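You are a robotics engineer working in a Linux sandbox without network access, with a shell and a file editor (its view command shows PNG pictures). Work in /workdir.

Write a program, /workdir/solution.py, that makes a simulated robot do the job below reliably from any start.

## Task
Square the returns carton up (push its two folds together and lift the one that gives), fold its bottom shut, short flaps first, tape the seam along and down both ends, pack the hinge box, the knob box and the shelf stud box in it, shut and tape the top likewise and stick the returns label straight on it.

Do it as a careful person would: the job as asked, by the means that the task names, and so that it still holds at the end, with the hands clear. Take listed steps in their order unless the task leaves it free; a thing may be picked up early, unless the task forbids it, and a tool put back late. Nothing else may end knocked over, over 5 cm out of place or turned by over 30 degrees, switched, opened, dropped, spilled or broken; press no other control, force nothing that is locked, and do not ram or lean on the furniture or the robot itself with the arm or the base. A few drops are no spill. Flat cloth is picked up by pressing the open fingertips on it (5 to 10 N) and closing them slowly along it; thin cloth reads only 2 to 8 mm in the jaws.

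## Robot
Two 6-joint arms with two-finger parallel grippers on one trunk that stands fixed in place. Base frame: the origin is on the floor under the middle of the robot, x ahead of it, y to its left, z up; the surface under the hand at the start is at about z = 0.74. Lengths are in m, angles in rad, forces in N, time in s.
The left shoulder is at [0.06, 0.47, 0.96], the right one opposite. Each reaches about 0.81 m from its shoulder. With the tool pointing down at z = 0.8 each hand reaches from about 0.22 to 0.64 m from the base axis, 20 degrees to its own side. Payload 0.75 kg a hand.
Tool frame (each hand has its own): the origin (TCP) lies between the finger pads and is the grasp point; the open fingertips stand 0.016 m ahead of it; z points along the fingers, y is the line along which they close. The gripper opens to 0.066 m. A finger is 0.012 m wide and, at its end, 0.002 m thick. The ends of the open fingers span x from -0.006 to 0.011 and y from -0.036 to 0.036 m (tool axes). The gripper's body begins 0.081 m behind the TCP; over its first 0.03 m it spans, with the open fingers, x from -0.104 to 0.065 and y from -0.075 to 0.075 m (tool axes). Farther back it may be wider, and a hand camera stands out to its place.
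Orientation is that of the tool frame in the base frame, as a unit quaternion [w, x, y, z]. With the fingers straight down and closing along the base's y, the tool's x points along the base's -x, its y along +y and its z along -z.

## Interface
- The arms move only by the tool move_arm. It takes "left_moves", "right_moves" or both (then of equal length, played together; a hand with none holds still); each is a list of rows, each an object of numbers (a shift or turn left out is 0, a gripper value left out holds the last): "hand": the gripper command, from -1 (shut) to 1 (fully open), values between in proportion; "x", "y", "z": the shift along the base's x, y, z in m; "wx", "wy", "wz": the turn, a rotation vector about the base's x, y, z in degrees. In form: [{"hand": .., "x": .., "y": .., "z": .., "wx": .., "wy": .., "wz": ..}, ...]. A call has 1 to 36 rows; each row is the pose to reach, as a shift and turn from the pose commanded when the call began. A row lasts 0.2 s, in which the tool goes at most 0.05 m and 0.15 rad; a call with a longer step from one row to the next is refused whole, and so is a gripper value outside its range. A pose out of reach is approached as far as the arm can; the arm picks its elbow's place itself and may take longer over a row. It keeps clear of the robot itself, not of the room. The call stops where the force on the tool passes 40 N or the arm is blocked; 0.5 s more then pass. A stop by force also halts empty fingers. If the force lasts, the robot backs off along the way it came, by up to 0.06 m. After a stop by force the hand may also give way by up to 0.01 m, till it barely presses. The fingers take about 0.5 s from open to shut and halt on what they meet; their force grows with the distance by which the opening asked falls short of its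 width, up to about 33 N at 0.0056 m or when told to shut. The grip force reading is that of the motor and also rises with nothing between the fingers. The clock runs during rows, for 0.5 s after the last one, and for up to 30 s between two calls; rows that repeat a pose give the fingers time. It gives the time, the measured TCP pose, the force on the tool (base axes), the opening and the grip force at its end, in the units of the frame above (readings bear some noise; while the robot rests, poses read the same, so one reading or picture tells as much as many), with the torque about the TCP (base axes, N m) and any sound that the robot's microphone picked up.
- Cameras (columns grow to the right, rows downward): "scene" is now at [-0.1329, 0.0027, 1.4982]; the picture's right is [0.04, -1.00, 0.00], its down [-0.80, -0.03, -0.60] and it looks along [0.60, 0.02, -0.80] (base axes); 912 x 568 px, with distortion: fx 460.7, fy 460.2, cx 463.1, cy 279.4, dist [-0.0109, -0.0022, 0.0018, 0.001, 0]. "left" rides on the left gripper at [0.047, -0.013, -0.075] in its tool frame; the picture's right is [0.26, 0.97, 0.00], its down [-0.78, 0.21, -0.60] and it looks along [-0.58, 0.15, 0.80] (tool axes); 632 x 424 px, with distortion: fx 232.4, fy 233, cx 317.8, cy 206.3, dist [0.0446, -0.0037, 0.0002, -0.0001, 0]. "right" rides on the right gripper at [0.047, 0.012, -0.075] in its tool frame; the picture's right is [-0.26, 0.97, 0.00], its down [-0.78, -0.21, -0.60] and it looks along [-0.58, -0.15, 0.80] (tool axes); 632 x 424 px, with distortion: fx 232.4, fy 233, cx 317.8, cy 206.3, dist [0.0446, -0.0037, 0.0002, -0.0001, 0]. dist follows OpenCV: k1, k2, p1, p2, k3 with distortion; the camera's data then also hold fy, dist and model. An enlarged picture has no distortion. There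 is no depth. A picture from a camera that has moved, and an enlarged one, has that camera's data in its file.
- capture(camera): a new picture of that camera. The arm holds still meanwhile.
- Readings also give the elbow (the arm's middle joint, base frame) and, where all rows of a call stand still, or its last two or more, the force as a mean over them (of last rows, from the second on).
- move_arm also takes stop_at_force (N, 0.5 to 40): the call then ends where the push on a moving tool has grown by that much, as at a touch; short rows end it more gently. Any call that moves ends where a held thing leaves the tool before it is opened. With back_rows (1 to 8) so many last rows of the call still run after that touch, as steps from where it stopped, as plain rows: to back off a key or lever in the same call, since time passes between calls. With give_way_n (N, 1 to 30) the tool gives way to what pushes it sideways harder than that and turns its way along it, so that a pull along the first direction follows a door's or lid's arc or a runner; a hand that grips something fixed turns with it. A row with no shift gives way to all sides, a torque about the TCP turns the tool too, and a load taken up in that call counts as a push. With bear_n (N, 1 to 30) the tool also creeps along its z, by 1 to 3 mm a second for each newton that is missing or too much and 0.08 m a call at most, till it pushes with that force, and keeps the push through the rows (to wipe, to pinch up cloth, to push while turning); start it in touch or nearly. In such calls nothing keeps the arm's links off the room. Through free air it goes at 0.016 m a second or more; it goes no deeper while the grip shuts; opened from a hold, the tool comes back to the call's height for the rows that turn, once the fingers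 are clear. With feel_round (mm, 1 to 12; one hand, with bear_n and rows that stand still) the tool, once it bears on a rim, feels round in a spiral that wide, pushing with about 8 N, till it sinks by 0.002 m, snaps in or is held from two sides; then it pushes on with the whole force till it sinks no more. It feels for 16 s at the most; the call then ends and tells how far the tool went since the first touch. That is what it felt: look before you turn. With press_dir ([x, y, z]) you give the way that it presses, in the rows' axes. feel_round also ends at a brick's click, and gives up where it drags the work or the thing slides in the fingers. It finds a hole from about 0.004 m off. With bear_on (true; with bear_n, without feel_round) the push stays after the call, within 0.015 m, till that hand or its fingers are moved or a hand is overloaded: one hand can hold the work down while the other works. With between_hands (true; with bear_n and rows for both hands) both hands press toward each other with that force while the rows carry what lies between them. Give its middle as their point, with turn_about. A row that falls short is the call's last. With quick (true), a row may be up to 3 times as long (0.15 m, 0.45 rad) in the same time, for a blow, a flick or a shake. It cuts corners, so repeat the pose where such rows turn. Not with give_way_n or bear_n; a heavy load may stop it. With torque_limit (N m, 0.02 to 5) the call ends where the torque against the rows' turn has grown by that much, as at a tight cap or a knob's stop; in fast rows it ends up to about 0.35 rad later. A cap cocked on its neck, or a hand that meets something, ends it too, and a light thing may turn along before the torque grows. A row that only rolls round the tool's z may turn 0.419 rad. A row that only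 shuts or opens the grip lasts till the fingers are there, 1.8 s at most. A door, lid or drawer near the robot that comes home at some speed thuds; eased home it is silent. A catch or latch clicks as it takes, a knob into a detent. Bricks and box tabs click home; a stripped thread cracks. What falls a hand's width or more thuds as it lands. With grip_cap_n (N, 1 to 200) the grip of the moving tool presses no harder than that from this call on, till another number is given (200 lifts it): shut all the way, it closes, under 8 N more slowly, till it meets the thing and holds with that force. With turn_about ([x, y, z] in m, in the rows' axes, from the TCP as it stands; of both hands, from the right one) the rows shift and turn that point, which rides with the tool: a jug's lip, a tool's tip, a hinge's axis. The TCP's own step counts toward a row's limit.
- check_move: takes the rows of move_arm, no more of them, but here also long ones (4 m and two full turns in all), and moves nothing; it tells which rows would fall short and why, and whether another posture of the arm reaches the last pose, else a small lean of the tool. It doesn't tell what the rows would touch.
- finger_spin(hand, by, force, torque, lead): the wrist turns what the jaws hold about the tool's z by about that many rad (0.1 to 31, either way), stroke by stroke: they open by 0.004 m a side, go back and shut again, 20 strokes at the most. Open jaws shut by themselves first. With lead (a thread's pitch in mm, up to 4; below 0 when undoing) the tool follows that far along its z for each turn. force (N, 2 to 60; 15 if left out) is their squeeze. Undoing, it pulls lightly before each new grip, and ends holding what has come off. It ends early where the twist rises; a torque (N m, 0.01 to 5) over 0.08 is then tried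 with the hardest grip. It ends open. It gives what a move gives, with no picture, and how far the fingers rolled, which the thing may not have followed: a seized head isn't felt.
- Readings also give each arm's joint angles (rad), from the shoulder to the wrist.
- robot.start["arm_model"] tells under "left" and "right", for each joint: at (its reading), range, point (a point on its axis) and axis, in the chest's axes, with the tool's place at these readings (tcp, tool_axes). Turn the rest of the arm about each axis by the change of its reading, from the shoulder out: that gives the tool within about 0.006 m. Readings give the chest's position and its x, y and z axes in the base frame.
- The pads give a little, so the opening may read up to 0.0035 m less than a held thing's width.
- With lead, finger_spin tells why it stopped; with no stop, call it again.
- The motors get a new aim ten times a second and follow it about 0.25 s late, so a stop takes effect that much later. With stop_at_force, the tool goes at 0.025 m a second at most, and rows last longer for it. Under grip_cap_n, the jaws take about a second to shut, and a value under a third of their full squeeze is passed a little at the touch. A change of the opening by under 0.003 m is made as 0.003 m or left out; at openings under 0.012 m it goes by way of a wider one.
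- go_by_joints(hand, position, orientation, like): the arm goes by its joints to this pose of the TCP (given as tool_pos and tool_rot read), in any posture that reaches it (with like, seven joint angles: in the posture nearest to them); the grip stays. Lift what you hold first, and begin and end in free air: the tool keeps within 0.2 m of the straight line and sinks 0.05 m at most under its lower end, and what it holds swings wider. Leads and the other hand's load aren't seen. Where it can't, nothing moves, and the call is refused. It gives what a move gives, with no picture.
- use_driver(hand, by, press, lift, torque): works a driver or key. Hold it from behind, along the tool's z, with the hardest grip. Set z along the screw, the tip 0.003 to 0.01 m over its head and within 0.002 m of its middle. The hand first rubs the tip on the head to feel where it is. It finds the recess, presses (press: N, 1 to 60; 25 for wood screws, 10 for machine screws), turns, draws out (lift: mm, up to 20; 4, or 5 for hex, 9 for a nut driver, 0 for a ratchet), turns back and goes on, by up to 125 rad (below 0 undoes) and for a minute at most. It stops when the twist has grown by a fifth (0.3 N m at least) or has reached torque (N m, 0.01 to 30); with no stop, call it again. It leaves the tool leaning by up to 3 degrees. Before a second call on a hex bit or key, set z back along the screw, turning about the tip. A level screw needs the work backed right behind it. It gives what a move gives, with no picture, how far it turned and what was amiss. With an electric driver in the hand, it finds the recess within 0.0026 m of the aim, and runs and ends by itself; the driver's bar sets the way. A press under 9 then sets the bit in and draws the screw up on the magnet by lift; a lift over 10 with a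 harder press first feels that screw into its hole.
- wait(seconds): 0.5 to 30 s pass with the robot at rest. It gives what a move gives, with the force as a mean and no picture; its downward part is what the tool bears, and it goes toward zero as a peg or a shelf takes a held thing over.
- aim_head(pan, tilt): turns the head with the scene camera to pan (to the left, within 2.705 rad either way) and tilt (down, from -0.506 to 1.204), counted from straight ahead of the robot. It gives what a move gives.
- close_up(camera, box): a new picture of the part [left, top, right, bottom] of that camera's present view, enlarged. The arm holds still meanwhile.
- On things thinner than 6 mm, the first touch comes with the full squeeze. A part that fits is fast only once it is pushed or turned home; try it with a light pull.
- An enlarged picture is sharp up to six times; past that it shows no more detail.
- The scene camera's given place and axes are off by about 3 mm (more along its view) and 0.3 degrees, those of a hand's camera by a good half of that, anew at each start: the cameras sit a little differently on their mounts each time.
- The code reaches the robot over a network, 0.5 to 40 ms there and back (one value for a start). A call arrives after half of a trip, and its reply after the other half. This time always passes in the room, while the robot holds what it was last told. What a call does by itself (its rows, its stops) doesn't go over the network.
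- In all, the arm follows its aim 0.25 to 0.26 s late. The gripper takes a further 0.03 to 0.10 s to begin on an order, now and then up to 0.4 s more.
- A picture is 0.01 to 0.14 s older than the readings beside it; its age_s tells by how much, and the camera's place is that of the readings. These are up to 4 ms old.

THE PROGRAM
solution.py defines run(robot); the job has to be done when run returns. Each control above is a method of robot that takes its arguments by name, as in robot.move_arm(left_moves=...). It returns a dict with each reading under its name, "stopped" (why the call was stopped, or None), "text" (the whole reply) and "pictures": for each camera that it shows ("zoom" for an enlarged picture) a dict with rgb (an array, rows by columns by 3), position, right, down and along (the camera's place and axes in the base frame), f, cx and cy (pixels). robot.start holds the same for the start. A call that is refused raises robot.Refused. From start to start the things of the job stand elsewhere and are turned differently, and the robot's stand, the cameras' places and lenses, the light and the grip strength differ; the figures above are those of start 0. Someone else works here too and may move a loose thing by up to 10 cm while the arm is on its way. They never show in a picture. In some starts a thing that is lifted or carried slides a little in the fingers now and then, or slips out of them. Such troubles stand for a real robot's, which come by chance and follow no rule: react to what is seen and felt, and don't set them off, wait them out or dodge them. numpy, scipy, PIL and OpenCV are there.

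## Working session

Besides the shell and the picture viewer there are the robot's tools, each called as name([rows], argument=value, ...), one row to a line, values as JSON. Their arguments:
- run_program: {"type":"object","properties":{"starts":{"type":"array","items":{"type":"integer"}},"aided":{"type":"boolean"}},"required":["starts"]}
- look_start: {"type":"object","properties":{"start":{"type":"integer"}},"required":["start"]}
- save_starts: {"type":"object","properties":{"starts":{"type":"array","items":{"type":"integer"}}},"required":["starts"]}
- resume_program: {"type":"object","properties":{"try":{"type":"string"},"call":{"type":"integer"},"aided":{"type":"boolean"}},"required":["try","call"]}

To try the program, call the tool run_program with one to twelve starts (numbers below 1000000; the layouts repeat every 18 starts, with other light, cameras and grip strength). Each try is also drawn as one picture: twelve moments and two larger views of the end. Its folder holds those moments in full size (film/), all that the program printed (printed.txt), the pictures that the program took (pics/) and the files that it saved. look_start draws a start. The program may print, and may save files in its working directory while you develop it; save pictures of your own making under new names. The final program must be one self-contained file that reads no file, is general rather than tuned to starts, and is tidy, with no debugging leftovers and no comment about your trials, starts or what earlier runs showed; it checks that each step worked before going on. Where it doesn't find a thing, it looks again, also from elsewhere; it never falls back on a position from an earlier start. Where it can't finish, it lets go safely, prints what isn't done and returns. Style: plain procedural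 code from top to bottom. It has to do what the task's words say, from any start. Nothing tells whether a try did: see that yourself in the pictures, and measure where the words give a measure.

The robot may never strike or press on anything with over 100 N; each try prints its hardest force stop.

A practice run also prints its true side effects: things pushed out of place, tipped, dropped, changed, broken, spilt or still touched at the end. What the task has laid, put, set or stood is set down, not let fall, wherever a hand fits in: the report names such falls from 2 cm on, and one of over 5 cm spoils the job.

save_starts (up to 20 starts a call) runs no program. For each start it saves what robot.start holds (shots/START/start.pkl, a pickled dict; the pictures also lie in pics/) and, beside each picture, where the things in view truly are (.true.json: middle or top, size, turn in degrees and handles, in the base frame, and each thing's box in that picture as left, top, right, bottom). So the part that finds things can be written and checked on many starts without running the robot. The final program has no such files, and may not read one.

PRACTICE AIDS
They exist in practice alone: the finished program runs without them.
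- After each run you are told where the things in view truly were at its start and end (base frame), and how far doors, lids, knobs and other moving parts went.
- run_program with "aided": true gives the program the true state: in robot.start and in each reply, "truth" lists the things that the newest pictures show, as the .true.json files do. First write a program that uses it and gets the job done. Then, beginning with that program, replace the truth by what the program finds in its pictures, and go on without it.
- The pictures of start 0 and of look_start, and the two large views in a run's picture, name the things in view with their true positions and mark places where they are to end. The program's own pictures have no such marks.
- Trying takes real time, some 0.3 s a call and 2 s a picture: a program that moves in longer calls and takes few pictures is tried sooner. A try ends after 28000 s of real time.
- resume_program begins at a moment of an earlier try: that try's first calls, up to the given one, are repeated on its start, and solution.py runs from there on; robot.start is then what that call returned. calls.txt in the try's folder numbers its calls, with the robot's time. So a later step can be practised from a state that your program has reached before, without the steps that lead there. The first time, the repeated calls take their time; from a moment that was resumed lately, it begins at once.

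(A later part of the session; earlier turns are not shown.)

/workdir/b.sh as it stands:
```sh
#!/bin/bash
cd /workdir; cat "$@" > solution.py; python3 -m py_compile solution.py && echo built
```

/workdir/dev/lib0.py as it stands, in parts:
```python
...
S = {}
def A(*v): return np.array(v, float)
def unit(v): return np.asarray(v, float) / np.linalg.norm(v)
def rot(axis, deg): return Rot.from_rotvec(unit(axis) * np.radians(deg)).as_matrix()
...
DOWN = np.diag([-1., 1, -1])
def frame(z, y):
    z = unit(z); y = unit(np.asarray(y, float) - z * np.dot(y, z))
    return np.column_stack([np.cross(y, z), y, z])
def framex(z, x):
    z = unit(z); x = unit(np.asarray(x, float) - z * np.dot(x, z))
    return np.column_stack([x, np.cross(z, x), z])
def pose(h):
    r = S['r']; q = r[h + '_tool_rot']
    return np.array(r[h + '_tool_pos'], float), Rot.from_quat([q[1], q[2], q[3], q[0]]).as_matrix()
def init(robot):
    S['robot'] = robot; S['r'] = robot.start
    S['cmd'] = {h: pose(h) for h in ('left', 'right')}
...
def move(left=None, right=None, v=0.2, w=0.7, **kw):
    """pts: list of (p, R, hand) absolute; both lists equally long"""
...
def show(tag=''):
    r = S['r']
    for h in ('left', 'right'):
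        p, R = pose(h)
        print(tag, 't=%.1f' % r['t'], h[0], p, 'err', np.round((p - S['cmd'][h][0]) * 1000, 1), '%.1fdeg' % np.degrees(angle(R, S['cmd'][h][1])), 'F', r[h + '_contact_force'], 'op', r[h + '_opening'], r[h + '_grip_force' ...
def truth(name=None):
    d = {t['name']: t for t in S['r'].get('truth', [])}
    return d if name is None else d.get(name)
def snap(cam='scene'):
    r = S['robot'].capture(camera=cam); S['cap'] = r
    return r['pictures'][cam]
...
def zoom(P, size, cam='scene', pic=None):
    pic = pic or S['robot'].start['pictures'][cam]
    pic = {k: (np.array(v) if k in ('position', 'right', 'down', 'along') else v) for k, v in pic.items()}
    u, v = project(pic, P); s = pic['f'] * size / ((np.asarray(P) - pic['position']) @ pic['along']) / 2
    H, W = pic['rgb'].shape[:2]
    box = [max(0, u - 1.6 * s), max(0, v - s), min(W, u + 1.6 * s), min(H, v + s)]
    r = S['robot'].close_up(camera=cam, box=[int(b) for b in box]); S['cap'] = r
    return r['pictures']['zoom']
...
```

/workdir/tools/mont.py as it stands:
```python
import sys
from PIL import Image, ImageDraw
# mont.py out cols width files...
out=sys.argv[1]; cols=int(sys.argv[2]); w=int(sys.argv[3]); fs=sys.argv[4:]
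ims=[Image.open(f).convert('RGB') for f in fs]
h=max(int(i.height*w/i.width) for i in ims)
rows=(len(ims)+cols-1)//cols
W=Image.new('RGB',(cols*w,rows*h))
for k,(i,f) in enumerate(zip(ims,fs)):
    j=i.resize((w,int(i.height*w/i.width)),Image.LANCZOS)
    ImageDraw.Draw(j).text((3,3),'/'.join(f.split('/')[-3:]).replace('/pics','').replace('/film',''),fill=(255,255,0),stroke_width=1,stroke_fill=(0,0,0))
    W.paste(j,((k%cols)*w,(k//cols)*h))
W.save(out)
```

View /workdir/m.png

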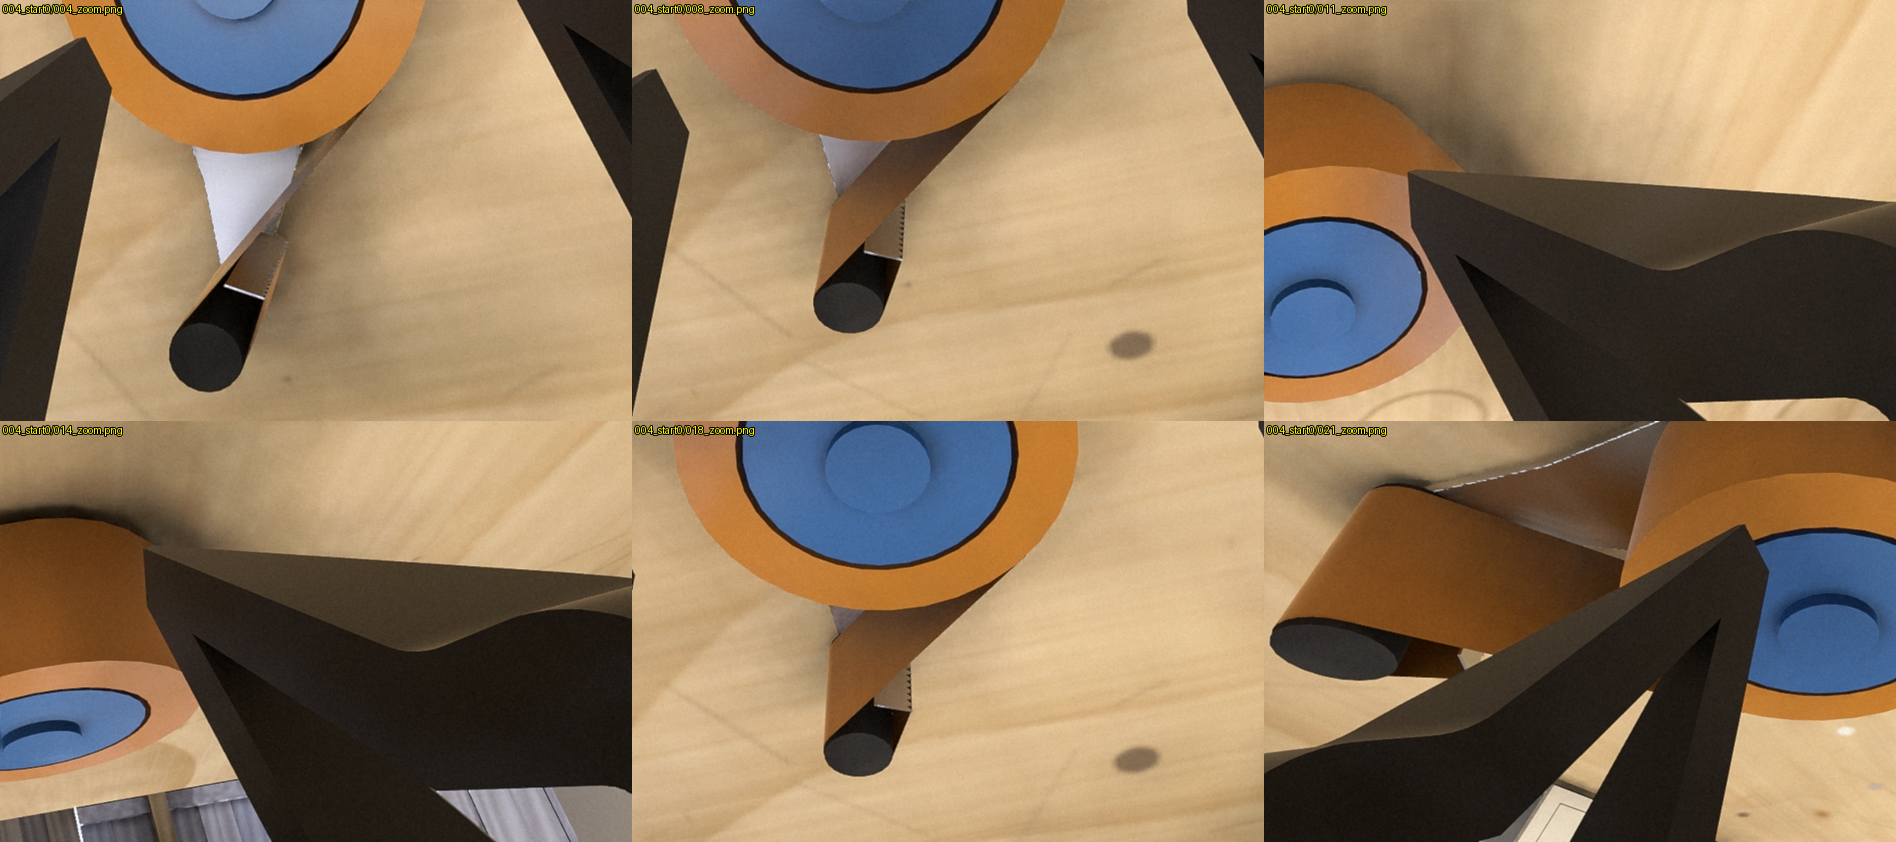

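```bash
cd /workdir; cat > dev/e2.py <<'E'
def run(robot):
    init(robot)
    move(left=(A(0.27,0.35,1.05),DOWN), right=(A(0.35,-0.15,1.0),DOWN))
    c=np.array(robot.start['pictures']['scene']['position'])
    P=A(0.36,-0.15,1.0); d=unit(P-c)
    for R,g in [(frame(A(-0.6,0.3,-0.8)-d*np.dot(d,A(-0.6,0.3,-0.8)),d),1),(framex(A(-0.6,0.3,-0.8)-d*np.dot(d,A(-0.6,0.3,-0.8)),-d),1),(None,-1),(rot(Z,90)@DOWN,-1)]:
        move(right=[(P,R,g)]*4); show()
        p,R=pose('right')
        z=zoom(p-0.07*R[:,2],0.26)
        print(json.dumps(dict(p=p.tolist(),R=R.tolist())))
E
./b.sh dev/lib0.py dev/e2.py
```

```text
built
```

run_program(starts=[0], aided=true)

```text
start 0: the program ran to its end; ended at 15 s after 9 calls; force stops 0; side effects: none; picture: runs/005_start0/film.png
truly, at the start (base frame, m): returns carton middle [0.375, -0.132, 0.742], turned -90.0 degrees; hinge box middle [0.338, 0.208, 0.759], turned -56.0 degrees; returns carton inside top [0.331, -0.133, 0.818], turned -90.0 degrees; knob box middle [0.325, 0.058, 0.759], turned 24.0 degrees; shelf stud box middle [0.531, 0.038, 0.754], turned 117.0 degrees; returns label middle [0.523, 0.204, 0.815], turned -117.0 degrees; returns carton left wall middle [0.375, -0.097, 0.748], turned to 2.0 degrees (shut 90.0, open 0.0); returns carton left bottom flap middle [0.29, -0.098, 0.748], turned to 0.0 degrees (shut 90.0, open 0.0); returns carton front bottom flap middle [0.287, -0.133, 0.742], turned to 0.0 degrees (shut 90.0, open 0.0); label feeder middle [0.546, 0.193, 0.777], turned -117.0 degrees; returns carton left top flap middle [0.46, -0.097, 0.748], turned to 0.0 degrees (shut 90.0, open 0.0); returns carton front top flap middle [0.464, -0.132, 0.742], turned to 0.0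 degrees (shut 90.0, open 0.0); returns carton back wall middle [0.376, -0.282, 0.751], turned to 178.0 degrees (shut 90.0, open 0.0); returns carton back bottom flap middle [0.288, -0.283, 0.751], turned to 0.0 degrees (shut 90.0, open 0.0); returns carton back top flap middle [0.465, -0.282, 0.751], turned to 0.0 degrees (shut 90.0, open 0.0)
truly, at the end (base frame, m): returns carton middle [0.375, -0.132, 0.742], turned -90.0 degrees; hinge box middle [0.338, 0.208, 0.759], turned -56.0 degrees; returns carton inside top [0.331, -0.133, 0.818], turned -90.0 degrees; knob box middle [0.325, 0.058, 0.759], turned 24.0 degrees; shelf stud box middle [0.531, 0.038, 0.754], turned 117.0 degrees; returns label middle [0.523, 0.204, 0.815], turned -117.0 degrees; returns carton left wall middle [0.375, -0.097, 0.748], turned to 2.0 degrees (shut 90.0, open 0.0); returns carton left bottom flap middle [0.29, -0.098, 0.748], turned to 0.0 degrees (shut 90.0, open 0.0); returns carton front bottom flap middle [0.287, -0.133, 0.742], turned to 0.0 degrees (shut 90.0, open 0.0); returns carton left top flap middle [0.46, -0.097, 0.748], turned to 0.0 degrees (shut 90.0, open 0.0); returns carton front top flap middle [0.464, -0.132, 0.742], turned to 0.0 degrees (shut 90.0, open 0.0); returns carton back wall middle [0.376, -0.282, 0.751], turned to 178.0 degrees (shut 90.0, open 0.0); returns carton back bottom flap middle [0.288, -0.283, 0.751], turned to 0.0 degrees (shut 90.0, open 0.0); returns carton back top flap middle [0.465, -0.282, 0.751], turned to 0.0 degrees (shut 90.0, open 0.0); label feeder middle [0.546, 0.193, 0.777], turned -117.0 degrees
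truly, parts that move: returns carton left wall turns from 90 (shut) to 0 (open) degrees: 2 at the start, 2 to 2 on the way, 2 at the end; returns carton left bottom flap turns from 90 (shut) to 0 (open) degrees: 0 at the start, 0 to 0 on the way, 0 at the end; returns carton front bottom flap turns from 90 (shut) to 0 (open) degrees: 0 at the start, 0 to 0 on the way, 0 at the end; returns carton left top flap turns from 90 (shut) to 0 (open) degrees: 0 at the start, 0 to 0 on the way, 0 at the end; returns carton front top flap turns from 90 (shut) to 0 (open) degrees: 0 at the start, 0 to 0 on the way, 0 at the end; returns carton back wall turns from 90 (shut) to 0 (open) degrees: 178 at the start, 178 to 178 on the way, 178 at the end; returns carton back bottom flap turns from 90 (shut) to 0 (open) degrees: 0 at the start, 0 to 0 on the way, 0 at the end; returns carton back top flap turns from 90 (shut) to 0 (open) degrees: 0 at the start, 0 to 0 on the way, 0 at the end
 t=5.8 l [0.2712 0.3464 1.0547] err [ 1.2 -3.6  4.7] 0.5deg F [2.1, -2.0, 1.4] op 0.066 0.1 q [0.529, -0.38, 0.0, 1.972, 0.002, 1.545, 0.525]
 t=5.8 r [ 0.3605 -0.1489  0.9948] err [ 0.5  1.1 -5.2] 2.6deg F [5.0, 3.9, -0.5] op 0.066 0.0 q [0.56, 0.555, 0.0, 1.164, 0.628, 1.866, 2.515]
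{"p": [0.3605, -0.1489, 0.9948], "R": [[0.34422001031748245, 0.6874802548178245, -0.6394399766456984], [0.9381590891822396, -0.22500109973166543, 0.2631197987691003], [0.037014968347723165, -0.6904675259236747, -0.7224157305617429]]}
 t=9.4 l [0.2712 0.3464 1.0547] err [ 1.2 -3.6  4.7] 0.5deg F [2.4, -1.9, 1.2] op 0.066 0.0 q [0.529, -0.38, 0.0, 1.972, 0.002, 1.545, 0.525]
 t=9.4 r [ 0.3603 -0.1482  0.9948] err [ 0.3  1.8 -5.2] 1.6deg F [3.3, 1.2, 0.8] op 0.066 0.0 q [0.552, 0.538, 0.0, 1.199, 0.649, 1.831, 0.949]
{"p": [0.3603, -0.1482, 0.9948], "R": [[-0.6791689970754413, 0.3778153755951923, -0.6292734027236517], [0.23834904003834045, 0.9244057082424932, 0.2977647085896783], [0.6942040107377232, 0.052245847036470436, -0.7178796298427061]]}
 t=11.2 l [0.2712 0.3464 1.0547] err [ 1.2 -3.6  4.7] 0.5deg F [2.6, -1.9, 1.0] op 0.066 0.1 q [0.529, -0.38, 0.0, 1.972, 0.002, 1.545, 0.525]
 t=11.2 r [ 0.3602 -0.1484  0.995 ] err [ 0.2  1.6 -5. ] 1.6deg F [1.6, 1.0, -1.3] op 0.0 25.2 q [0.552, 0.538, 0.0, 1.199, 0.649, 1.833, 0.949]
{"p": [0.3602, -0.1484, 0.995], "R": [[-0.6779484779952691, 0.37773271985234874, -0.6306376562946789], [0.23798383113675953, 0.9244606546330014, 0.29788621007524546], [0.695521068912631, 0.05186993723217699, -0.7166309735911236]]}
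 t=15.4 l [0.2712 0.3464 1.0547] err [ 1.2 -3.6  4.7] 0.5deg F [1.1, -2.8, 1.2] op 0.066 0.0 q [0.529, -0.38, 0.0, 1.972, 0.002, 1.545, 0.525]
 t=15.4 r [ 0.362  -0.1502  0.9967] err [ 2.  -0.2 -3.3] 2.7deg F [4.5, 3.0, 0.6] op 0.0 25.1 q [0.803, 0.312, 0.0, 1.361, 0.024, 1.506, -0.757]
{"p": [0.362, -0.1502, 0.9967], "R": [[-0.013919478371971888, -0.9989392683651037, -0.043892895097540324], [-0.9998510376874652, 0.01435336859774477, -0.009585574849563062], [0.010205418029238605, 0.04375293050858134, -0.9989902554653673]]}
```

```bash
cd /workdir; cat > tools/grid.py <<'E'
import json,sys,glob,numpy as np,cv2
run=sys.argv[1]
ps=[json.loads(l) for l in open(run+'/printed.txt') if l.startswith('{"p"')]
for k,(f,q) in enumerate(zip(sorted(glob.glob(run+'/pics/*zoom.png')),ps)):
    c=json.load(open(f[:-3]+'json')); im=cv2.imread(f); im=(255*(im/255.)**0.55).astype(np.uint8)
    p=np.array(q['p']);R=np.array(q['R'])
    def pr(P):
        d=P-c['position'];z=d@c['along'];return (int(c['cx']+c['f']*(d@c['right'])/z),int(c['cy']+c['f']*(d@c['down'])/z))
    ax=0 if abs(R[:,0]@c['along'])<abs(R[:,1]@c['along']) else 1
    for a in range(-10,11,2):
        for z in range(-20,3,2):
            cv2.circle(im,pr(p+R[:,ax]*a/100+R[:,2]*z/100),3 if a==0 and z==0 else 1,(0,0,255) if a>0 else (0,255,0) if a==0 else (255,0,0),2)
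    cv2.imwrite(f'/workdir/g{k}.png',im)
E
python3 tools/grid.py runs/005_start0;  python3 tools/mont.py m.png 2 912 g?.png; rm g?.png
```

```text
(no output)
```

View /workdir/m.png

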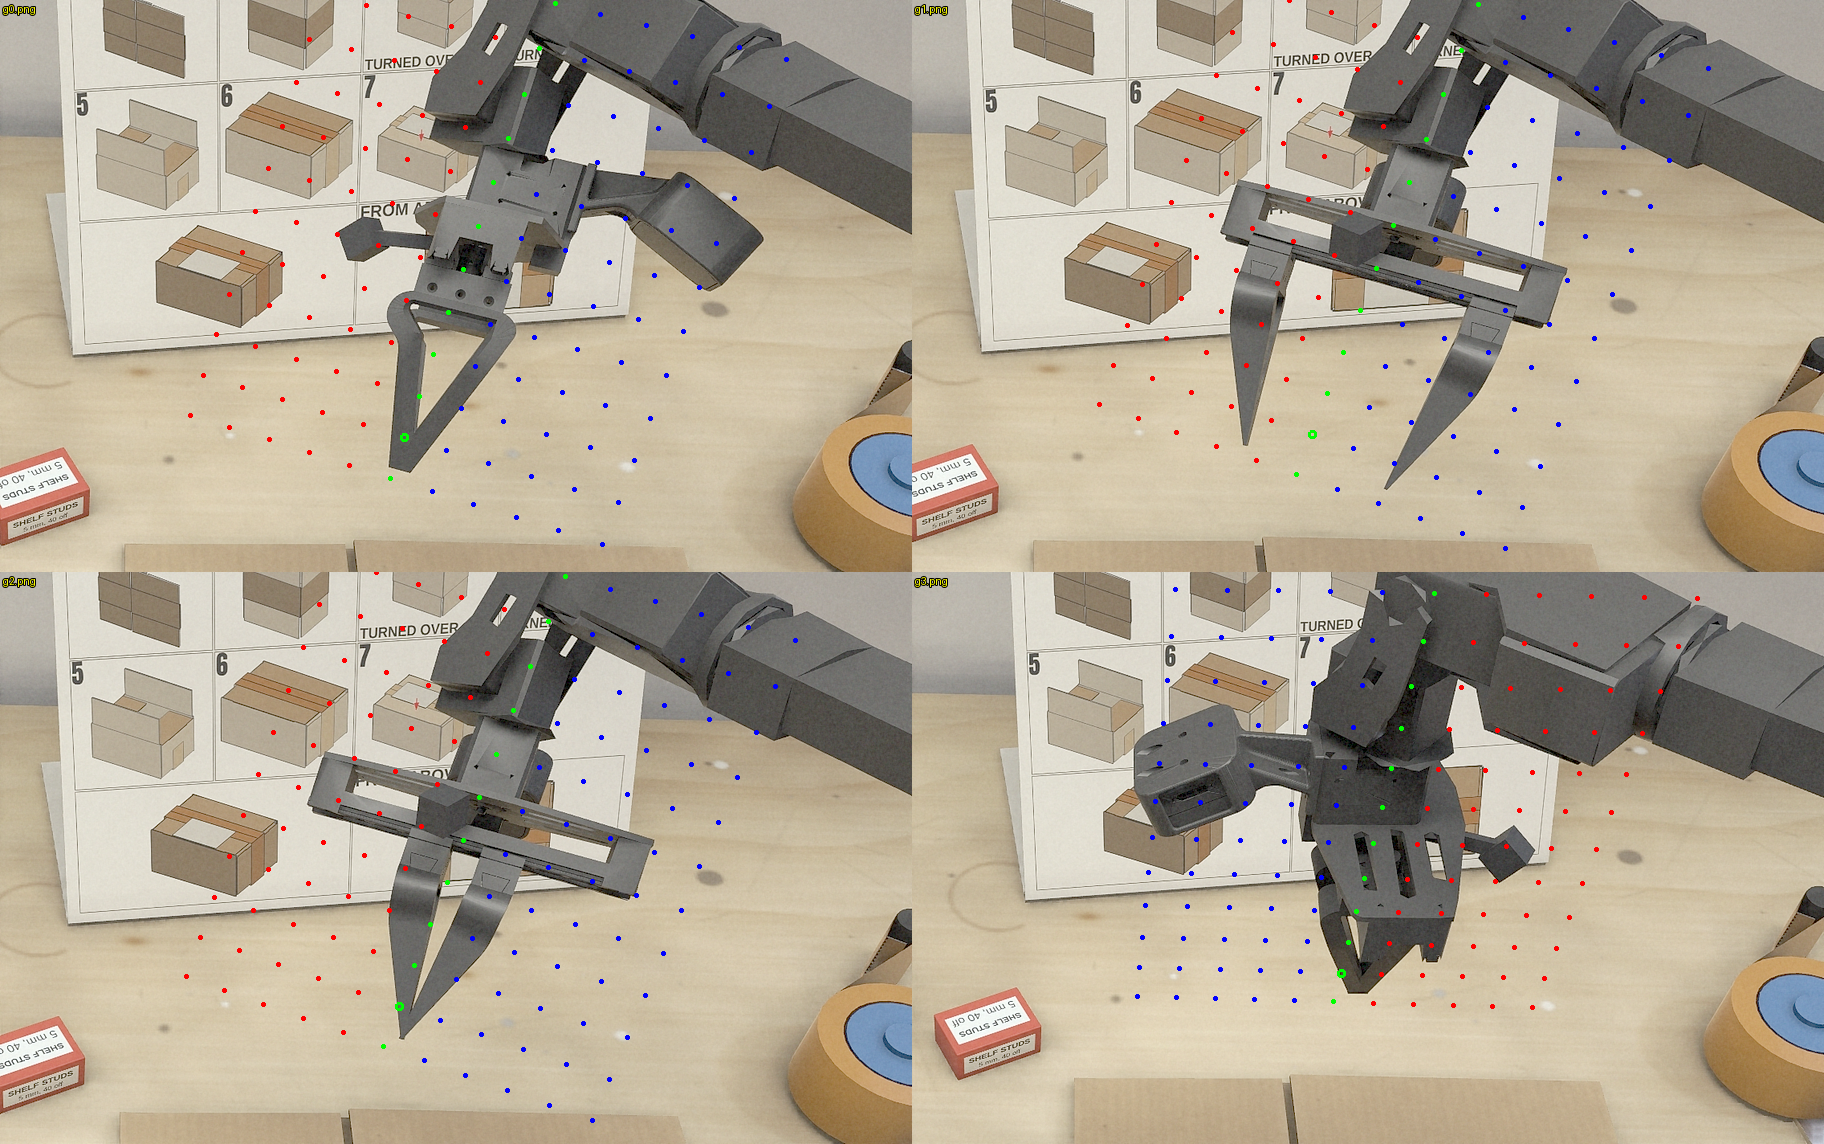

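```bash
cd /workdir; cat >> dev/lib0.py <<'E'
def ct(tag=''):
    d = truth(); c = d.get('returns carton')
    s = '%s t=%.1f ' % (tag, S['r']['t'])
    if c: s += 'C %s yaw %s tilt %s | ' % (c['centre'], c['yaw'], c['tilt'])
    for n, t in sorted(d.items()):
        if 'now' in t: s += '%s=%d ' % (''.join(w[0] for w in n.split()[2:]), t['now'])
    g = d.get('blue tape gun')
    if g: s += '| G %s %s %s' % (g['centre'], g['yaw'], g['tilt'])
    print(s)
def brief(tag=''):
    r = S['r']; s = tag
    for h in ('left', 'right'):
        p, R = pose(h)
        s += ' %s %s e%s F%s o%.4f' % (h[0], np.round(p, 3), np.round((p - S['cmd'][h][0]) * 1000).astype(int), r[h + '_contact_force'], r[h + '_opening'])
    print(s, r.get('sound', ''))
def tip(P, R, g=None, off=A(0, 0, 0.016)):
    return (np.asarray(P, float) - R @ off, R, g)
def wait(s):
    S['r'] = S['robot'].wait(seconds=s)
E
cat > dev/e3.py <<'E'
def run(robot):
    init(robot)
    a=np.radians(30)
    RL=framex(A(0,-np.sin(a),-np.cos(a)),A(0,1,0))
    a=np.radians(30)
    RR=framex(A(0,np.sin(a),-np.cos(a)),A(0,-1,0))
    x=0.375
    move(left=tip(A(x,-0.012,0.86),RL,1),right=tip(A(x,-0.41,0.86),RR,1)); brief()
    move(left=tip(A(x,-0.012,0.77),RL,1),right=tip(A(x,-0.41,0.77),RR,1)); brief()
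    snap(); S['r']['truth']=S['cap']['truth']; ct()
    for z in (0.755,0.748,0.742,0.738):
        move(left=tip(A(x,-0.012,z),RL,1),right=tip(A(x,-0.41,z),RR,1),v=0.03); brief(str(z))
    zoom(A(x,-0.2,0.78),0.3)
    for y in (-0.40,-0.39,-0.38,-0.37):
        move(right=tip(A(x,y,0.742),RR,1),v=0.03); brief(str(y)); ct()
    zoom(A(x,-0.2,0.78),0.3)
    for th in (10,20,30,45,60,75,90):
        t=np.radians(th)
        move(right=tip(A(x,-0.225-0.145*np.cos(t),0.74+0.14*np.sin(t)),RR,1),v=0.05); brief(str(th)); ct()
        if th in (30,90): zoom(A(x,-0.2,0.78),0.3)
    move(right=tip(A(x,-0.35,0.9),RR,1),v=0.05); ct()
    wait(3); ct()
    zoom(A(x,-0.2,0.78),0.3)
E
./b.sh dev/lib0.py dev/e3.py
```

```text
built
```

run_program(starts=[0], aided=true)

```text
start 0: the program ran to its end; ended at 27 s after 25 calls; force stops 0; side effects: none; picture: runs/006_start0/film.png
truly, at the start (base frame, m): returns carton middle [0.375, -0.132, 0.742], turned -90.0 degrees; hinge box middle [0.338, 0.208, 0.759], turned -56.0 degrees; returns carton inside top [0.331, -0.133, 0.818], turned -90.0 degrees; knob box middle [0.325, 0.058, 0.759], turned 24.0 degrees; shelf stud box middle [0.531, 0.038, 0.754], turned 117.0 degrees; returns label middle [0.523, 0.204, 0.815], turned -117.0 degrees; returns carton left wall middle [0.375, -0.097, 0.748], turned to 2.0 degrees (shut 90.0, open 0.0); returns carton left bottom flap middle [0.29, -0.098, 0.748], turned to 0.0 degrees (shut 90.0, open 0.0); returns carton front bottom flap middle [0.287, -0.133, 0.742], turned to 0.0 degrees (shut 90.0, open 0.0); label feeder middle [0.546, 0.193, 0.777], turned -117.0 degrees; returns carton left top flap middle [0.46, -0.097, 0.748], turned to 0.0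 degrees (shut 90.0, open 0.0); returns carton front top flap middle [0.464, -0.132, 0.742], turned to 0.0 degrees (shut 90.0, open 0.0); returns carton back wall middle [0.376, -0.282, 0.751], turned to 178.0 degrees (shut 90.0, open 0.0); returns carton back bottom flap middle [0.288, -0.283, 0.751], turned to 0.0 degrees (shut 90.0, open 0.0); returns carton back top flap middle [0.465, -0.282, 0.751], turned to 0.0 degrees (shut 90.0, open 0.0)
truly, at the end (base frame, m): returns carton middle [0.367, -0.109, 0.742], turned -92.0 degrees; hinge box middle [0.338, 0.208, 0.759], turned -56.0 degrees; returns carton inside top [0.322, -0.107, 0.818], turned -92.0 degrees; knob box middle [0.326, 0.062, 0.759], turned 25.0 degrees; shelf stud box middle [0.531, 0.038, 0.754], turned 117.0 degrees; returns label middle [0.523, 0.204, 0.815], turned -117.0 degrees; returns carton left wall middle [0.369, -0.065, 0.778], turned to 26.1 degrees (shut 90.0, open 0.0); returns carton left top flap middle [0.454, -0.069, 0.778], turned to -0.0 degrees (shut 90.0, open 0.0); returns carton left bottom flap middle [0.284, -0.062, 0.778], turned to -0.0 degrees (shut 90.0, open 0.0); returns carton front top flap middle [0.456, -0.113, 0.742], turned to 0.3 degrees (shut 90.0, open 0.0); returns carton back wall middle [0.361, -0.243, 0.812], turned to 153.9 degrees (shut 90.0, open 0.0); returns carton right wall middle [0.359, -0.287, 0.775], turned to 26.1 degrees (shut 90.0, open 0.0); returns carton front bottom flap middle [0.278, -0.105, 0.742], turned to 0.0 degrees (shut 90.0, open 0.0); returns carton back top flap middle [0.45, -0.247, 0.812], turned to 0.0 degrees (shut 90.0, open 0.0); returns carton right top flap middle [0.444, -0.291, 0.774], turned to -1.1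 degrees (shut 90.0, open 0.0); returns carton back bottom flap middle [0.272, -0.24, 0.812], turned to 0.0 degrees (shut 90.0, open 0.0)
truly, parts that move: returns carton left wall turns from 90 (shut) to 0 (open) degrees: 2 at the start, 2 to 78.9 on the way, 26.1 at the end; returns carton left bottom flap turns from 90 (shut) to 0 (open) degrees: 0 at the start, 0 to 0 on the way, -0 at the end; returns carton front bottom flap turns from 90 (shut) to 0 (open) degrees: 0 at the start, 0 to 0 on the way, 0 at the end; returns carton left top flap turns from 90 (shut) to 0 (open) degrees: 0 at the start, 0 to 0 on the way, -0 at the end; returns carton front top flap turns from 90 (shut) to 0 (open) degrees: 0 at the start, 0 to 0.3 on the way, 0.3 at the end; returns carton back wall turns from 90 (shut) to 0 (open) degrees: 178 at the start, 101.1 to 178 on the way, 153.9 at the end; returns carton back bottom flap turns from 90 (shut) to 0 (open) degrees: 0 at the start, 0 to 0 on the way, 0 at the end; returns carton back top flap turns from 90 (shut) to 0 (open) degrees: 0 at the start, 0 to 0 on the way, 0 at the end
0.395  0.76 ] e[ 0 -7  4] F[2.3, -2.9, 0.1] o0.0660 
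 t=10.5 C [0.373, -0.12, 0.742] yaw -89.0 tilt 0 | bbf=0 btf=0 bw=178 fbf=0 ftf=0 lbf=0 ltf=0 lw=2 rbf=0 | G [0.5, -0.542, 0.769] 10.0 0
-0.37 l [ 0.383 -0.     0.763] e[ 8  4 11] F[-2.4, 6.8, 11.6] o0.0660 r [ 0.377 -0.391  0.76 ] e[  2 -13   4] F[1.9, -6.5, 1.4] o0.0660 
 t=11.4 C [0.372, -0.116, 0.742] yaw -90.0 tilt 0 | bbf=0 btf=0 bw=178 fbf=0 ftf=0 lbf=0 ltf=0 lw=2 rbf=0 | G [0.5, -0.542, 0.769] 10.0 0
10 l [0.384 0.    0.763] e[ 9  4 11] F[-1.2, 6.1, 11.8] o0.0660 r [ 0.376 -0.386  0.779] e[  1 -10   1] F[2.2, -4.5, -3.0] o0.0660 
 t=12.6 C [0.368, -0.112, 0.747] yaw -92.0 tilt 3 | bbf=0 btf=0 bw=178 fbf=0 ftf=0 lbf=0 ltf=0 lw=2 rbf=0 | G [0.5, -0.542, 0.769] 10.0 0
20 l [0.384 0.    0.763] e[ 9  4 11] F[-0.5, 6.3, 11.4] o0.0660 r [ 0.378 -0.382  0.803] e[  3 -13   1] F[3.0, -8.3, -2.0] o0.0660 
 t=13.8 C [0.368, -0.112, 0.754] yaw -92.0 tilt 7 | bbf=0 btf=0 bw=178 fbf=0 ftf=0 lbf=0 ltf=0 lw=2 rbf=0 | G [0.5, -0.542, 0.769] 10.0 0
30 l [0.384 0.001 0.763] e[ 9  5 11] F[-0.7, 6.9, 12.1] o0.0660 r [ 0.377 -0.378  0.824] e[  2 -19   0] F[0.7, -11.2, -0.7] o0.0660 
 t=14.9 C [0.368, -0.111, 0.76] yaw -92.0 tilt 10 | bbf=0 btf=0 bw=177 fbf=0 ftf=0 lbf=0 ltf=0 lw=2 rbf=0 | G [0.5, -0.542, 0.769] 10.0 0
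45 l [0.386 0.004 0.763] e[11  8 11] F[-3.0, 12.8, 17.3] o0.0660 r [ 0.38  -0.367  0.853] e[  5 -31   0] F[-1.2, -18.5, 3.0] o0.0660 
 t=16.3 C [0.37, -0.105, 0.769] yaw -92.0 tilt 14 | bbf=0 btf=0 bw=177 fbf=0 ftf=0 lbf=0 ltf=0 lw=2 rbf=0 | G [0.5, -0.542, 0.769] 10.0 0
60 l [0.389 0.007 0.764] e[14 11 12] F[-1.9, 13.0, 17.0] o0.0660 r [ 0.378 -0.32   0.876] e[  3 -14   1] F[0.4, -6.5, 2.4] o0.0660 
 t=17.6 C [0.371, -0.107, 0.742] yaw -93.0 tilt 0 | bbf=0 btf=0 bw=126 fbf=0 ftf=0 lbf=0 ltf=0 lw=53 rbf=0 
75 l [0.39  0.008 0.763] e[15 12 11] F[-2.9, 12.0, 16.0] o0.0652 r [ 0.382 -0.282  0.897] e[  7 -12   8] F[1.7, -6.1, 7.1] o0.0660 
 t=18.9 C [0.371, -0.109, 0.742] yaw -92.0 tilt 0 | bbf=0 btf=0 bw=109 fbf=0 ftf=0 lbf=0 ltf=0 lw=70 rbf=0 
90 l [0.39  0.008 0.763] e[15 12 11] F[-3.9, 17.2, 12.9] o0.0650 r [ 0.385 -0.261  0.903] e[ 10 -28   9] F[-10.2, -22.5, 17.1] o0.0656 
 t=20.3 C [0.37, -0.11, 0.742] yaw -92.0 tilt 0 | bbf=0 btf=0 bw=101 fbf=0 ftf=0 lbf=0 ltf=0 lw=78 rbf=0 
 t=23.4 C [0.367, -0.109, 0.742] yaw -92.0 tilt 0 | bbf=0 btf=0 bw=153 fbf=0 ftf=0 lbf=0 ltf=0 lw=26 rtf=-1 rw=26 
 t=27.0 C [0.367, -0.109, 0.742] yaw -92.0 tilt 0 | bbf=0 btf=0 bw=153 fbf=0 ftf=0 lbf=0 ltf=0 lw=26 rtf=-1 rw=26
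```

```bash
cd /workdir; cat runs/006_start0/printed.txt | cut -c1-200; python3 tools/mont.py m.png 3 600 runs/006_start0/pics/*zoom.png
```

```text
 l [0.374 0.002 0.87 ] e[-1  6 -3] F[-2.3, 4.7, 0.2] o0.0660 r [ 0.37  -0.417  0.878] e[-5  1  4] F[-3.8, 1.2, 0.2] o0.0660 
 l [ 0.374 -0.002  0.788] e[-1  3  4] F[0.7, -0.2, 1.3] o0.0660 r [ 0.376 -0.417  0.793] e[1 1 9] F[0.6, -0.2, 2.2] o0.0660 
 t=4.1 C [0.375, -0.132, 0.742] yaw -90.0 tilt 0 | bbf=0 btf=0 bw=178 fbf=0 ftf=0 lbf=0 ltf=0 lw=2 | G [0.5, -0.542, 0.769] 10.0 0
0.755 l [ 0.373 -0.001  0.77 ] e[-2  3  1] F[-0.6, 0.6, 1.6] o0.0660 r [ 0.376 -0.417  0.778] e[1 1 9] F[0.8, 0.0, 1.3] o0.0660 
0.748 l [ 0.374 -0.001  0.764] e[-2  3  2] F[-1.9, 2.6, 4.3] o0.0660 r [ 0.375 -0.417  0.77 ] e[0 1 8] F[1.5, -0.7, 0.8] o0.0660 
0.742 l [ 0.374 -0.002  0.763] e[-1  2  8] F[-3.5, 5.3, 11.0] o0.0656 r [ 0.375 -0.417  0.763] e[0 1 7] F[-0.1, -0.6, 0.9] o0.0660 
0.738 l [ 0.375 -0.002  0.763] e[ 0  2 11] F[-7.8, 11.5, 17.0] o0.0650 r [ 0.374 -0.417  0.76 ] e[-1  1  8] F[1.4, 0.0, 1.4] o0.0660 
-0.4 l [ 0.375 -0.002  0.763] e[ 0  2 12] F[-7.1, 10.9, 16.9] o0.0650 r [ 0.372 -0.408  0.76 ] e[-3  0  4] F[2.2, -1.1, -1.0] o0.0660 
 t=8.7 C [0.375, -0.132, 0.742] yaw -90.0 tilt 0 | bbf=0 btf=0 bw=178 fbf=0 ftf=0 lbf=0 ltf=0 lw=2 rbf=0 | G [0.5, -0.542, 0.769] 10.0 0
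-0.39 l [ 0.375 -0.003  0.763] e[ 0  1 12] F[-5.8, 9.3, 15.7] o0.0650 r [ 0.373 -0.399  0.76 ] e[-2 -1  4] F[1.4, -0.9, -0.7] o0.0660 
 t=9.6 C [0.372, -0.124, 0.742] yaw -88.0 tilt 0 | bbf=0 btf=0 bw=178 fbf=0 ftf=0 lbf=0 ltf=0 lw=2 rbf=0 | G [0.5, -0.542, 0.769] 10.0 0
-0.38 l [ 0.379 -0.003  0.763] e[ 4  1 11] F[-0.7, 5.5, 9.9] o0.0660 r [ 0.375 -0.395  0.76 ] e[ 0 -7  4] F[2.3, -2.9, 0.1] o0.0660 
 t=10.5 C [0.373, -0.12, 0.742] yaw -89.0 tilt 0 | bbf=0 btf=0 bw=178 fbf=0 ftf=0 lbf=0 ltf=0 lw=2 rbf=0 | G [0.5, -0.542, 0.769] 10.0 0
-0.37 l [ 0.383 -0.     0.763] e[ 8  4 11] F[-2.4, 6.8, 11.6] o0.0660 r [ 0.377 -0.391  0.76 ] e[  2 -13   4] F[1.9, -6.5, 1.4] o0.0660 
 t=11.4 C [0.372, -0.116, 0.742] yaw -90.0 tilt 0 | bbf=0 btf=0 bw=178 fbf=0 ftf=0 lbf=0 ltf=0 lw=2 rbf=0 | G [0.5, -0.542, 0.769] 10.0 0
10 l [0.384 0.    0.763] e[ 9  4 11] F[-1.2, 6.1, 11.8] o0.0660 r [ 0.376 -0.386  0.779] e[  1 -10   1] F[2.2, -4.5, -3.0] o0.0660 
 t=12.6 C [0.368, -0.112, 0.747] yaw -92.0 tilt 3 | bbf=0 btf=0 bw=178 fbf=0 ftf=0 lbf=0 ltf=0 lw=2 rbf=0 | G [0.5, -0.542, 0.769] 10.0 0
20 l [0.384 0.    0.763] e[ 9  4 11] F[-0.5, 6.3, 11.4] o0.0660 r [ 0.378 -0.382  0.803] e[  3 -13   1] F[3.0, -8.3, -2.0] o0.0660 
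 t=13.8 C [0.368, -0.112, 0.754] yaw -92.0 tilt 7 | bbf=0 btf=0 bw=178 fbf=0 ftf=0 lbf=0 ltf=0 lw=2 rbf=0 | G [0.5, -0.542, 0.769] 10.0 0
30 l [0.384 0.001 0.763] e[ 9  5 11] F[-0.7, 6.9, 12.1] o0.0660 r [ 0.377 -0.378  0.824] e[  2 -19   0] F[0.7, -11.2, -0.7] o0.0660 
 t=14.9 C [0.368, -0.111, 0.76] yaw -92.0 tilt 10 | bbf=0 btf=0 bw=177 fbf=0 ftf=0 lbf=0 ltf=0 lw=2 rbf=0 | G [0.5, -0.542, 0.769] 10.0 0
45 l [0.386 0.004 0.763] e[11  8 11] F[-3.0, 12.8, 17.3] o0.0660 r [ 0.38  -0.367  0.853] e[  5 -31   0] F[-1.2, -18.5, 3.0] o0.0660 
 t=16.3 C [0.37, -0.105, 0.769] yaw -92.0 tilt 14 | bbf=0 btf=0 bw=177 fbf=0 ftf=0 lbf=0 ltf=0 lw=2 rbf=0 | G [0.5, -0.542, 0.769] 10.0 0
60 l [0.389 0.007 0.764] e[14 11 12] F[-1.9, 13.0, 17.0] o0.0660 r [ 0.378 -0.32   0.876] e[  3 -14   1] F[0.4, -6.5, 2.4] o0.0660 
 t=17.6 C [0.371, -0.107, 0.742] yaw -93.0 tilt 0 | bbf=0 btf=0 bw=126 fbf=0 ftf=0 lbf=0 ltf=0 lw=53 rbf=0 
75 l [0.39  0.008 0.763] e[15 12 11] F[-2.9, 12.0, 16.0] o0.0652 r [ 0.382 -0.282  0.897] e[  7 -12   8] F[1.7, -6.1, 7.1] o0.0660 
 t=18.9 C [0.371, -0.109, 0.742] yaw -92.0 tilt 0 | bbf=0 btf=0 bw=109 fbf=0 ftf=0 lbf=0 ltf=0 lw=70 rbf=0 
90 l [0.39  0.008 0.763] e[15 12 11] F[-3.9, 17.2, 12.9] o0.0650 r [ 0.385 -0.261  0.903] e[ 10 -28   9] F[-10.2, -22.5, 17.1] o0.0656 
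 t=20.3 C [0.37, -0.11, 0.742] yaw -92.0 tilt 0 | bbf=0 btf=0 bw=101 fbf=0 ftf=0 lbf=0 ltf=0 lw=78 rbf=0 
 t=23.4 C [0.367, -0.109, 0.742] yaw -92.0 tilt 0 | bbf=0 btf=0 bw=153 fbf=0 ftf=0 lbf=0 ltf=0 lw=26 rtf=-1 rw=26 
 t=27.0 C [0.367, -0.109, 0.742] yaw -92.0 tilt 0 | bbf=0 btf=0 bw=153 fbf=0 ftf=0 lbf=0 ltf=0 lw=26 rtf=-1 rw=26 
```

View /workdir/m.png

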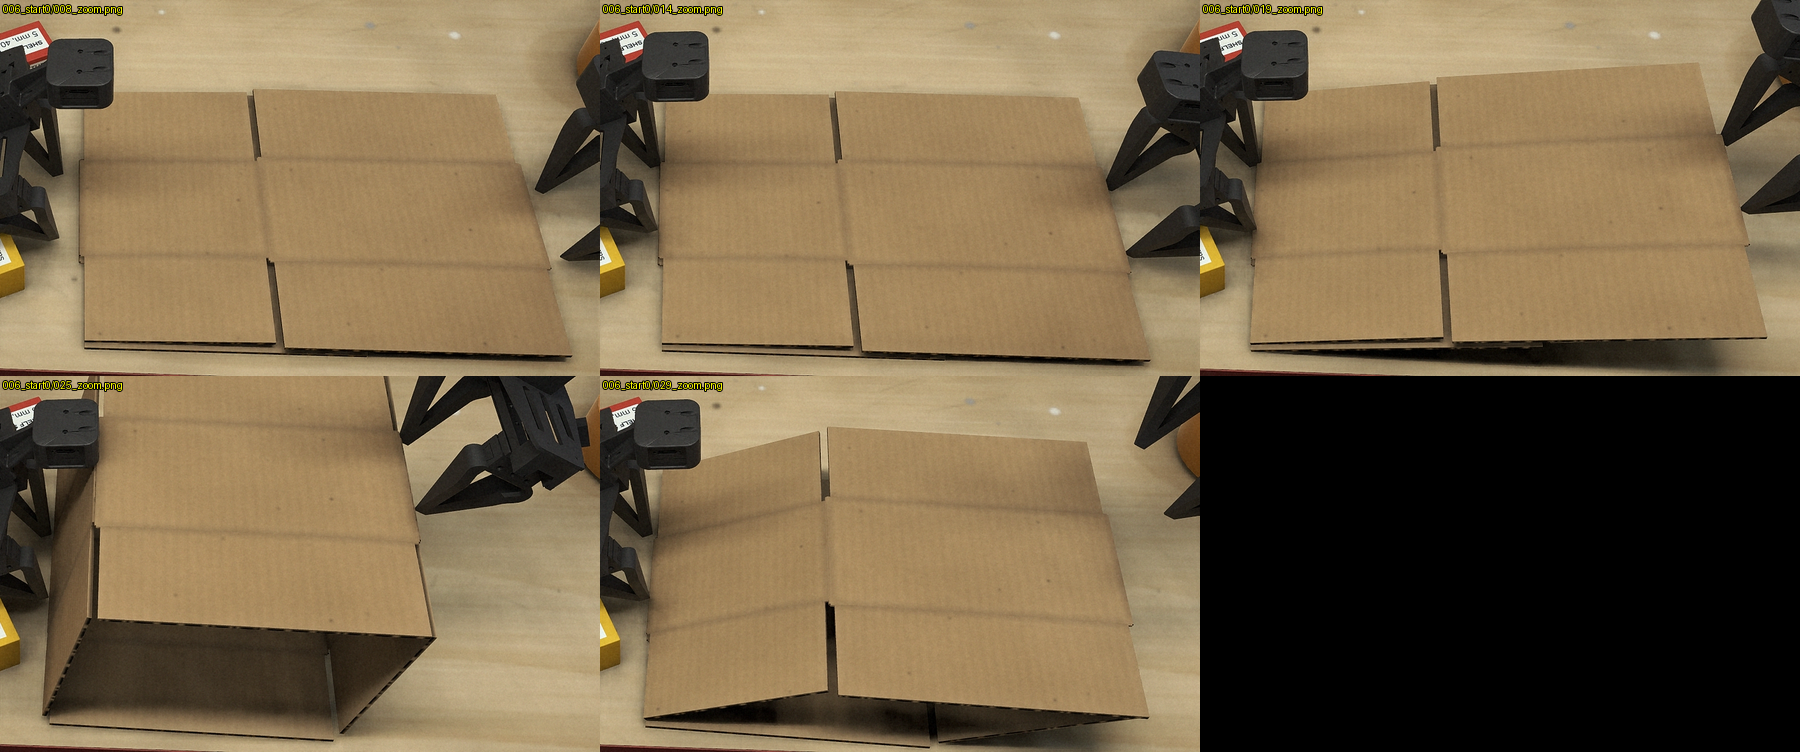

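```bash
cd /workdir; cat >> dev/lib0.py <<'E'
def touch(hands, d=-Z, step=0.004, most=0.06, lag=0.005):
    """step along d until the hand stops following; returns measured TCP at touch"""
    live = list(hands); acc = {h: 0 for h in hands}
    for i in range(int(most / step)):
        p0 = {h: pose(h)[0] for h in live}
        move(**{h: (S['cmd'][h][0] + d * step, None) for h in live})
        for h in list(live):
            went = (pose(h)[0] - p0[h]) @ d
            acc[h] = acc[h] + step - went if went < 0.5 * step else 0
            if acc[h] > lag: live.remove(h)
        if not live: break
    return not live
E
cat > dev/e3.py <<'E'
def run(robot):
    init(robot)
    a=np.radians(48)
    RL=framex(A(0,-np.sin(a),-np.cos(a)),A(0,1,0))
    RR=rot(X,25)@DOWN
    LO=A(0.002,-0.034,0.016)
    x=0.375
    # shift knob box clear is skipped: lean only later
    RL0=framex(A(0,-np.sin(.5),-np.cos(.5)),A(0,1,0))
    move(left=tip(A(x,-0.012,0.86),RL0,1),right=tip(A(x,-0.41,0.86),RR,1,LO))
    move(left=tip(A(x,-0.012,0.757),RL0,1),right=tip(A(x,-0.41,0.757),RR,1,LO)); brief()
    snap(); S['r']['truth']=S['cap']['truth']; ct()
    touch(['left','right']); brief('touch')
    zl=S['cmd']['left'][0][2]; 
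    zr=(pose('right')[0]+RR@LO)[2]
    print('zr',zr)
    move(right=tip(A(x,-0.40,zr-0.003),RR,1,LO),v=0.03); brief()
    move(right=tip(A(x,-0.37,zr-0.003),RR,1,LO),v=0.03); brief(); ct()
    for y,z in ((-0.36,0.02),(-0.35,0.04),(-0.335,0.06),(-0.32,0.08),(-0.31,0.10),(-0.29,0.125)):
        move(right=tip(A(x,y,zr+z),RR,1,LO),v=0.05); brief(); ct()
    zoom(A(x,-0.2,0.78),0.35)
    P=S['cmd']['left'][0]+RL0@A(0,0,0.016)
    move(left=tip(P,RL,1),right=tip(A(x,-0.26,zr+0.135),RR,1,LO),v=0.05); brief(); ct()
    for y,z in ((-0.24,0.135),(-0.22,0.13),(-0.21,0.12),(-0.21,0.11)):
        move(right=tip(A(x,y,zr+z),RR,1,LO),v=0.05); brief(); ct()
    zoom(A(x,-0.2,0.78),0.35)
    move(left=[tip(P+A(0,0.03,0.04),RL,1),tip(P+A(0,0.2,0.15),RL,1)]); ct('left away')
    for th in (100,110,120,130,140):
        t=np.radians(th)
        move(right=tip(A(x,-0.21-0.15*np.cos(t),zr+0.11-0.15+0.15*np.sin(t)),RR,1,LO),v=0.05); brief(str(th)); ct()
    zoom(A(x,-0.15,0.78),0.35)
    for th in (120,100,90):
        t=np.radians(th)
        move(right=tip(A(x,-0.21-0.15*np.cos(t),zr+0.12-0.15+0.15*np.sin(t)),RR,1,LO),v=0.05); brief(str(th)); ct()
    move(right=tip(A(x,-0.3,0.95),RR,1),v=0.05); ct()
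    wait(3); ct()
    zoom(A(x,-0.15,0.78),0.35)
E
./b.sh dev/lib0.py dev/e3.py
cat > tools/last.sh <<'E'
#!/bin/bash
# prints the newest run folder
ls -d /workdir/runs/* | sort | tail -${1:-1}
E
chmod +x tools/last.sh
```

```text
built
```

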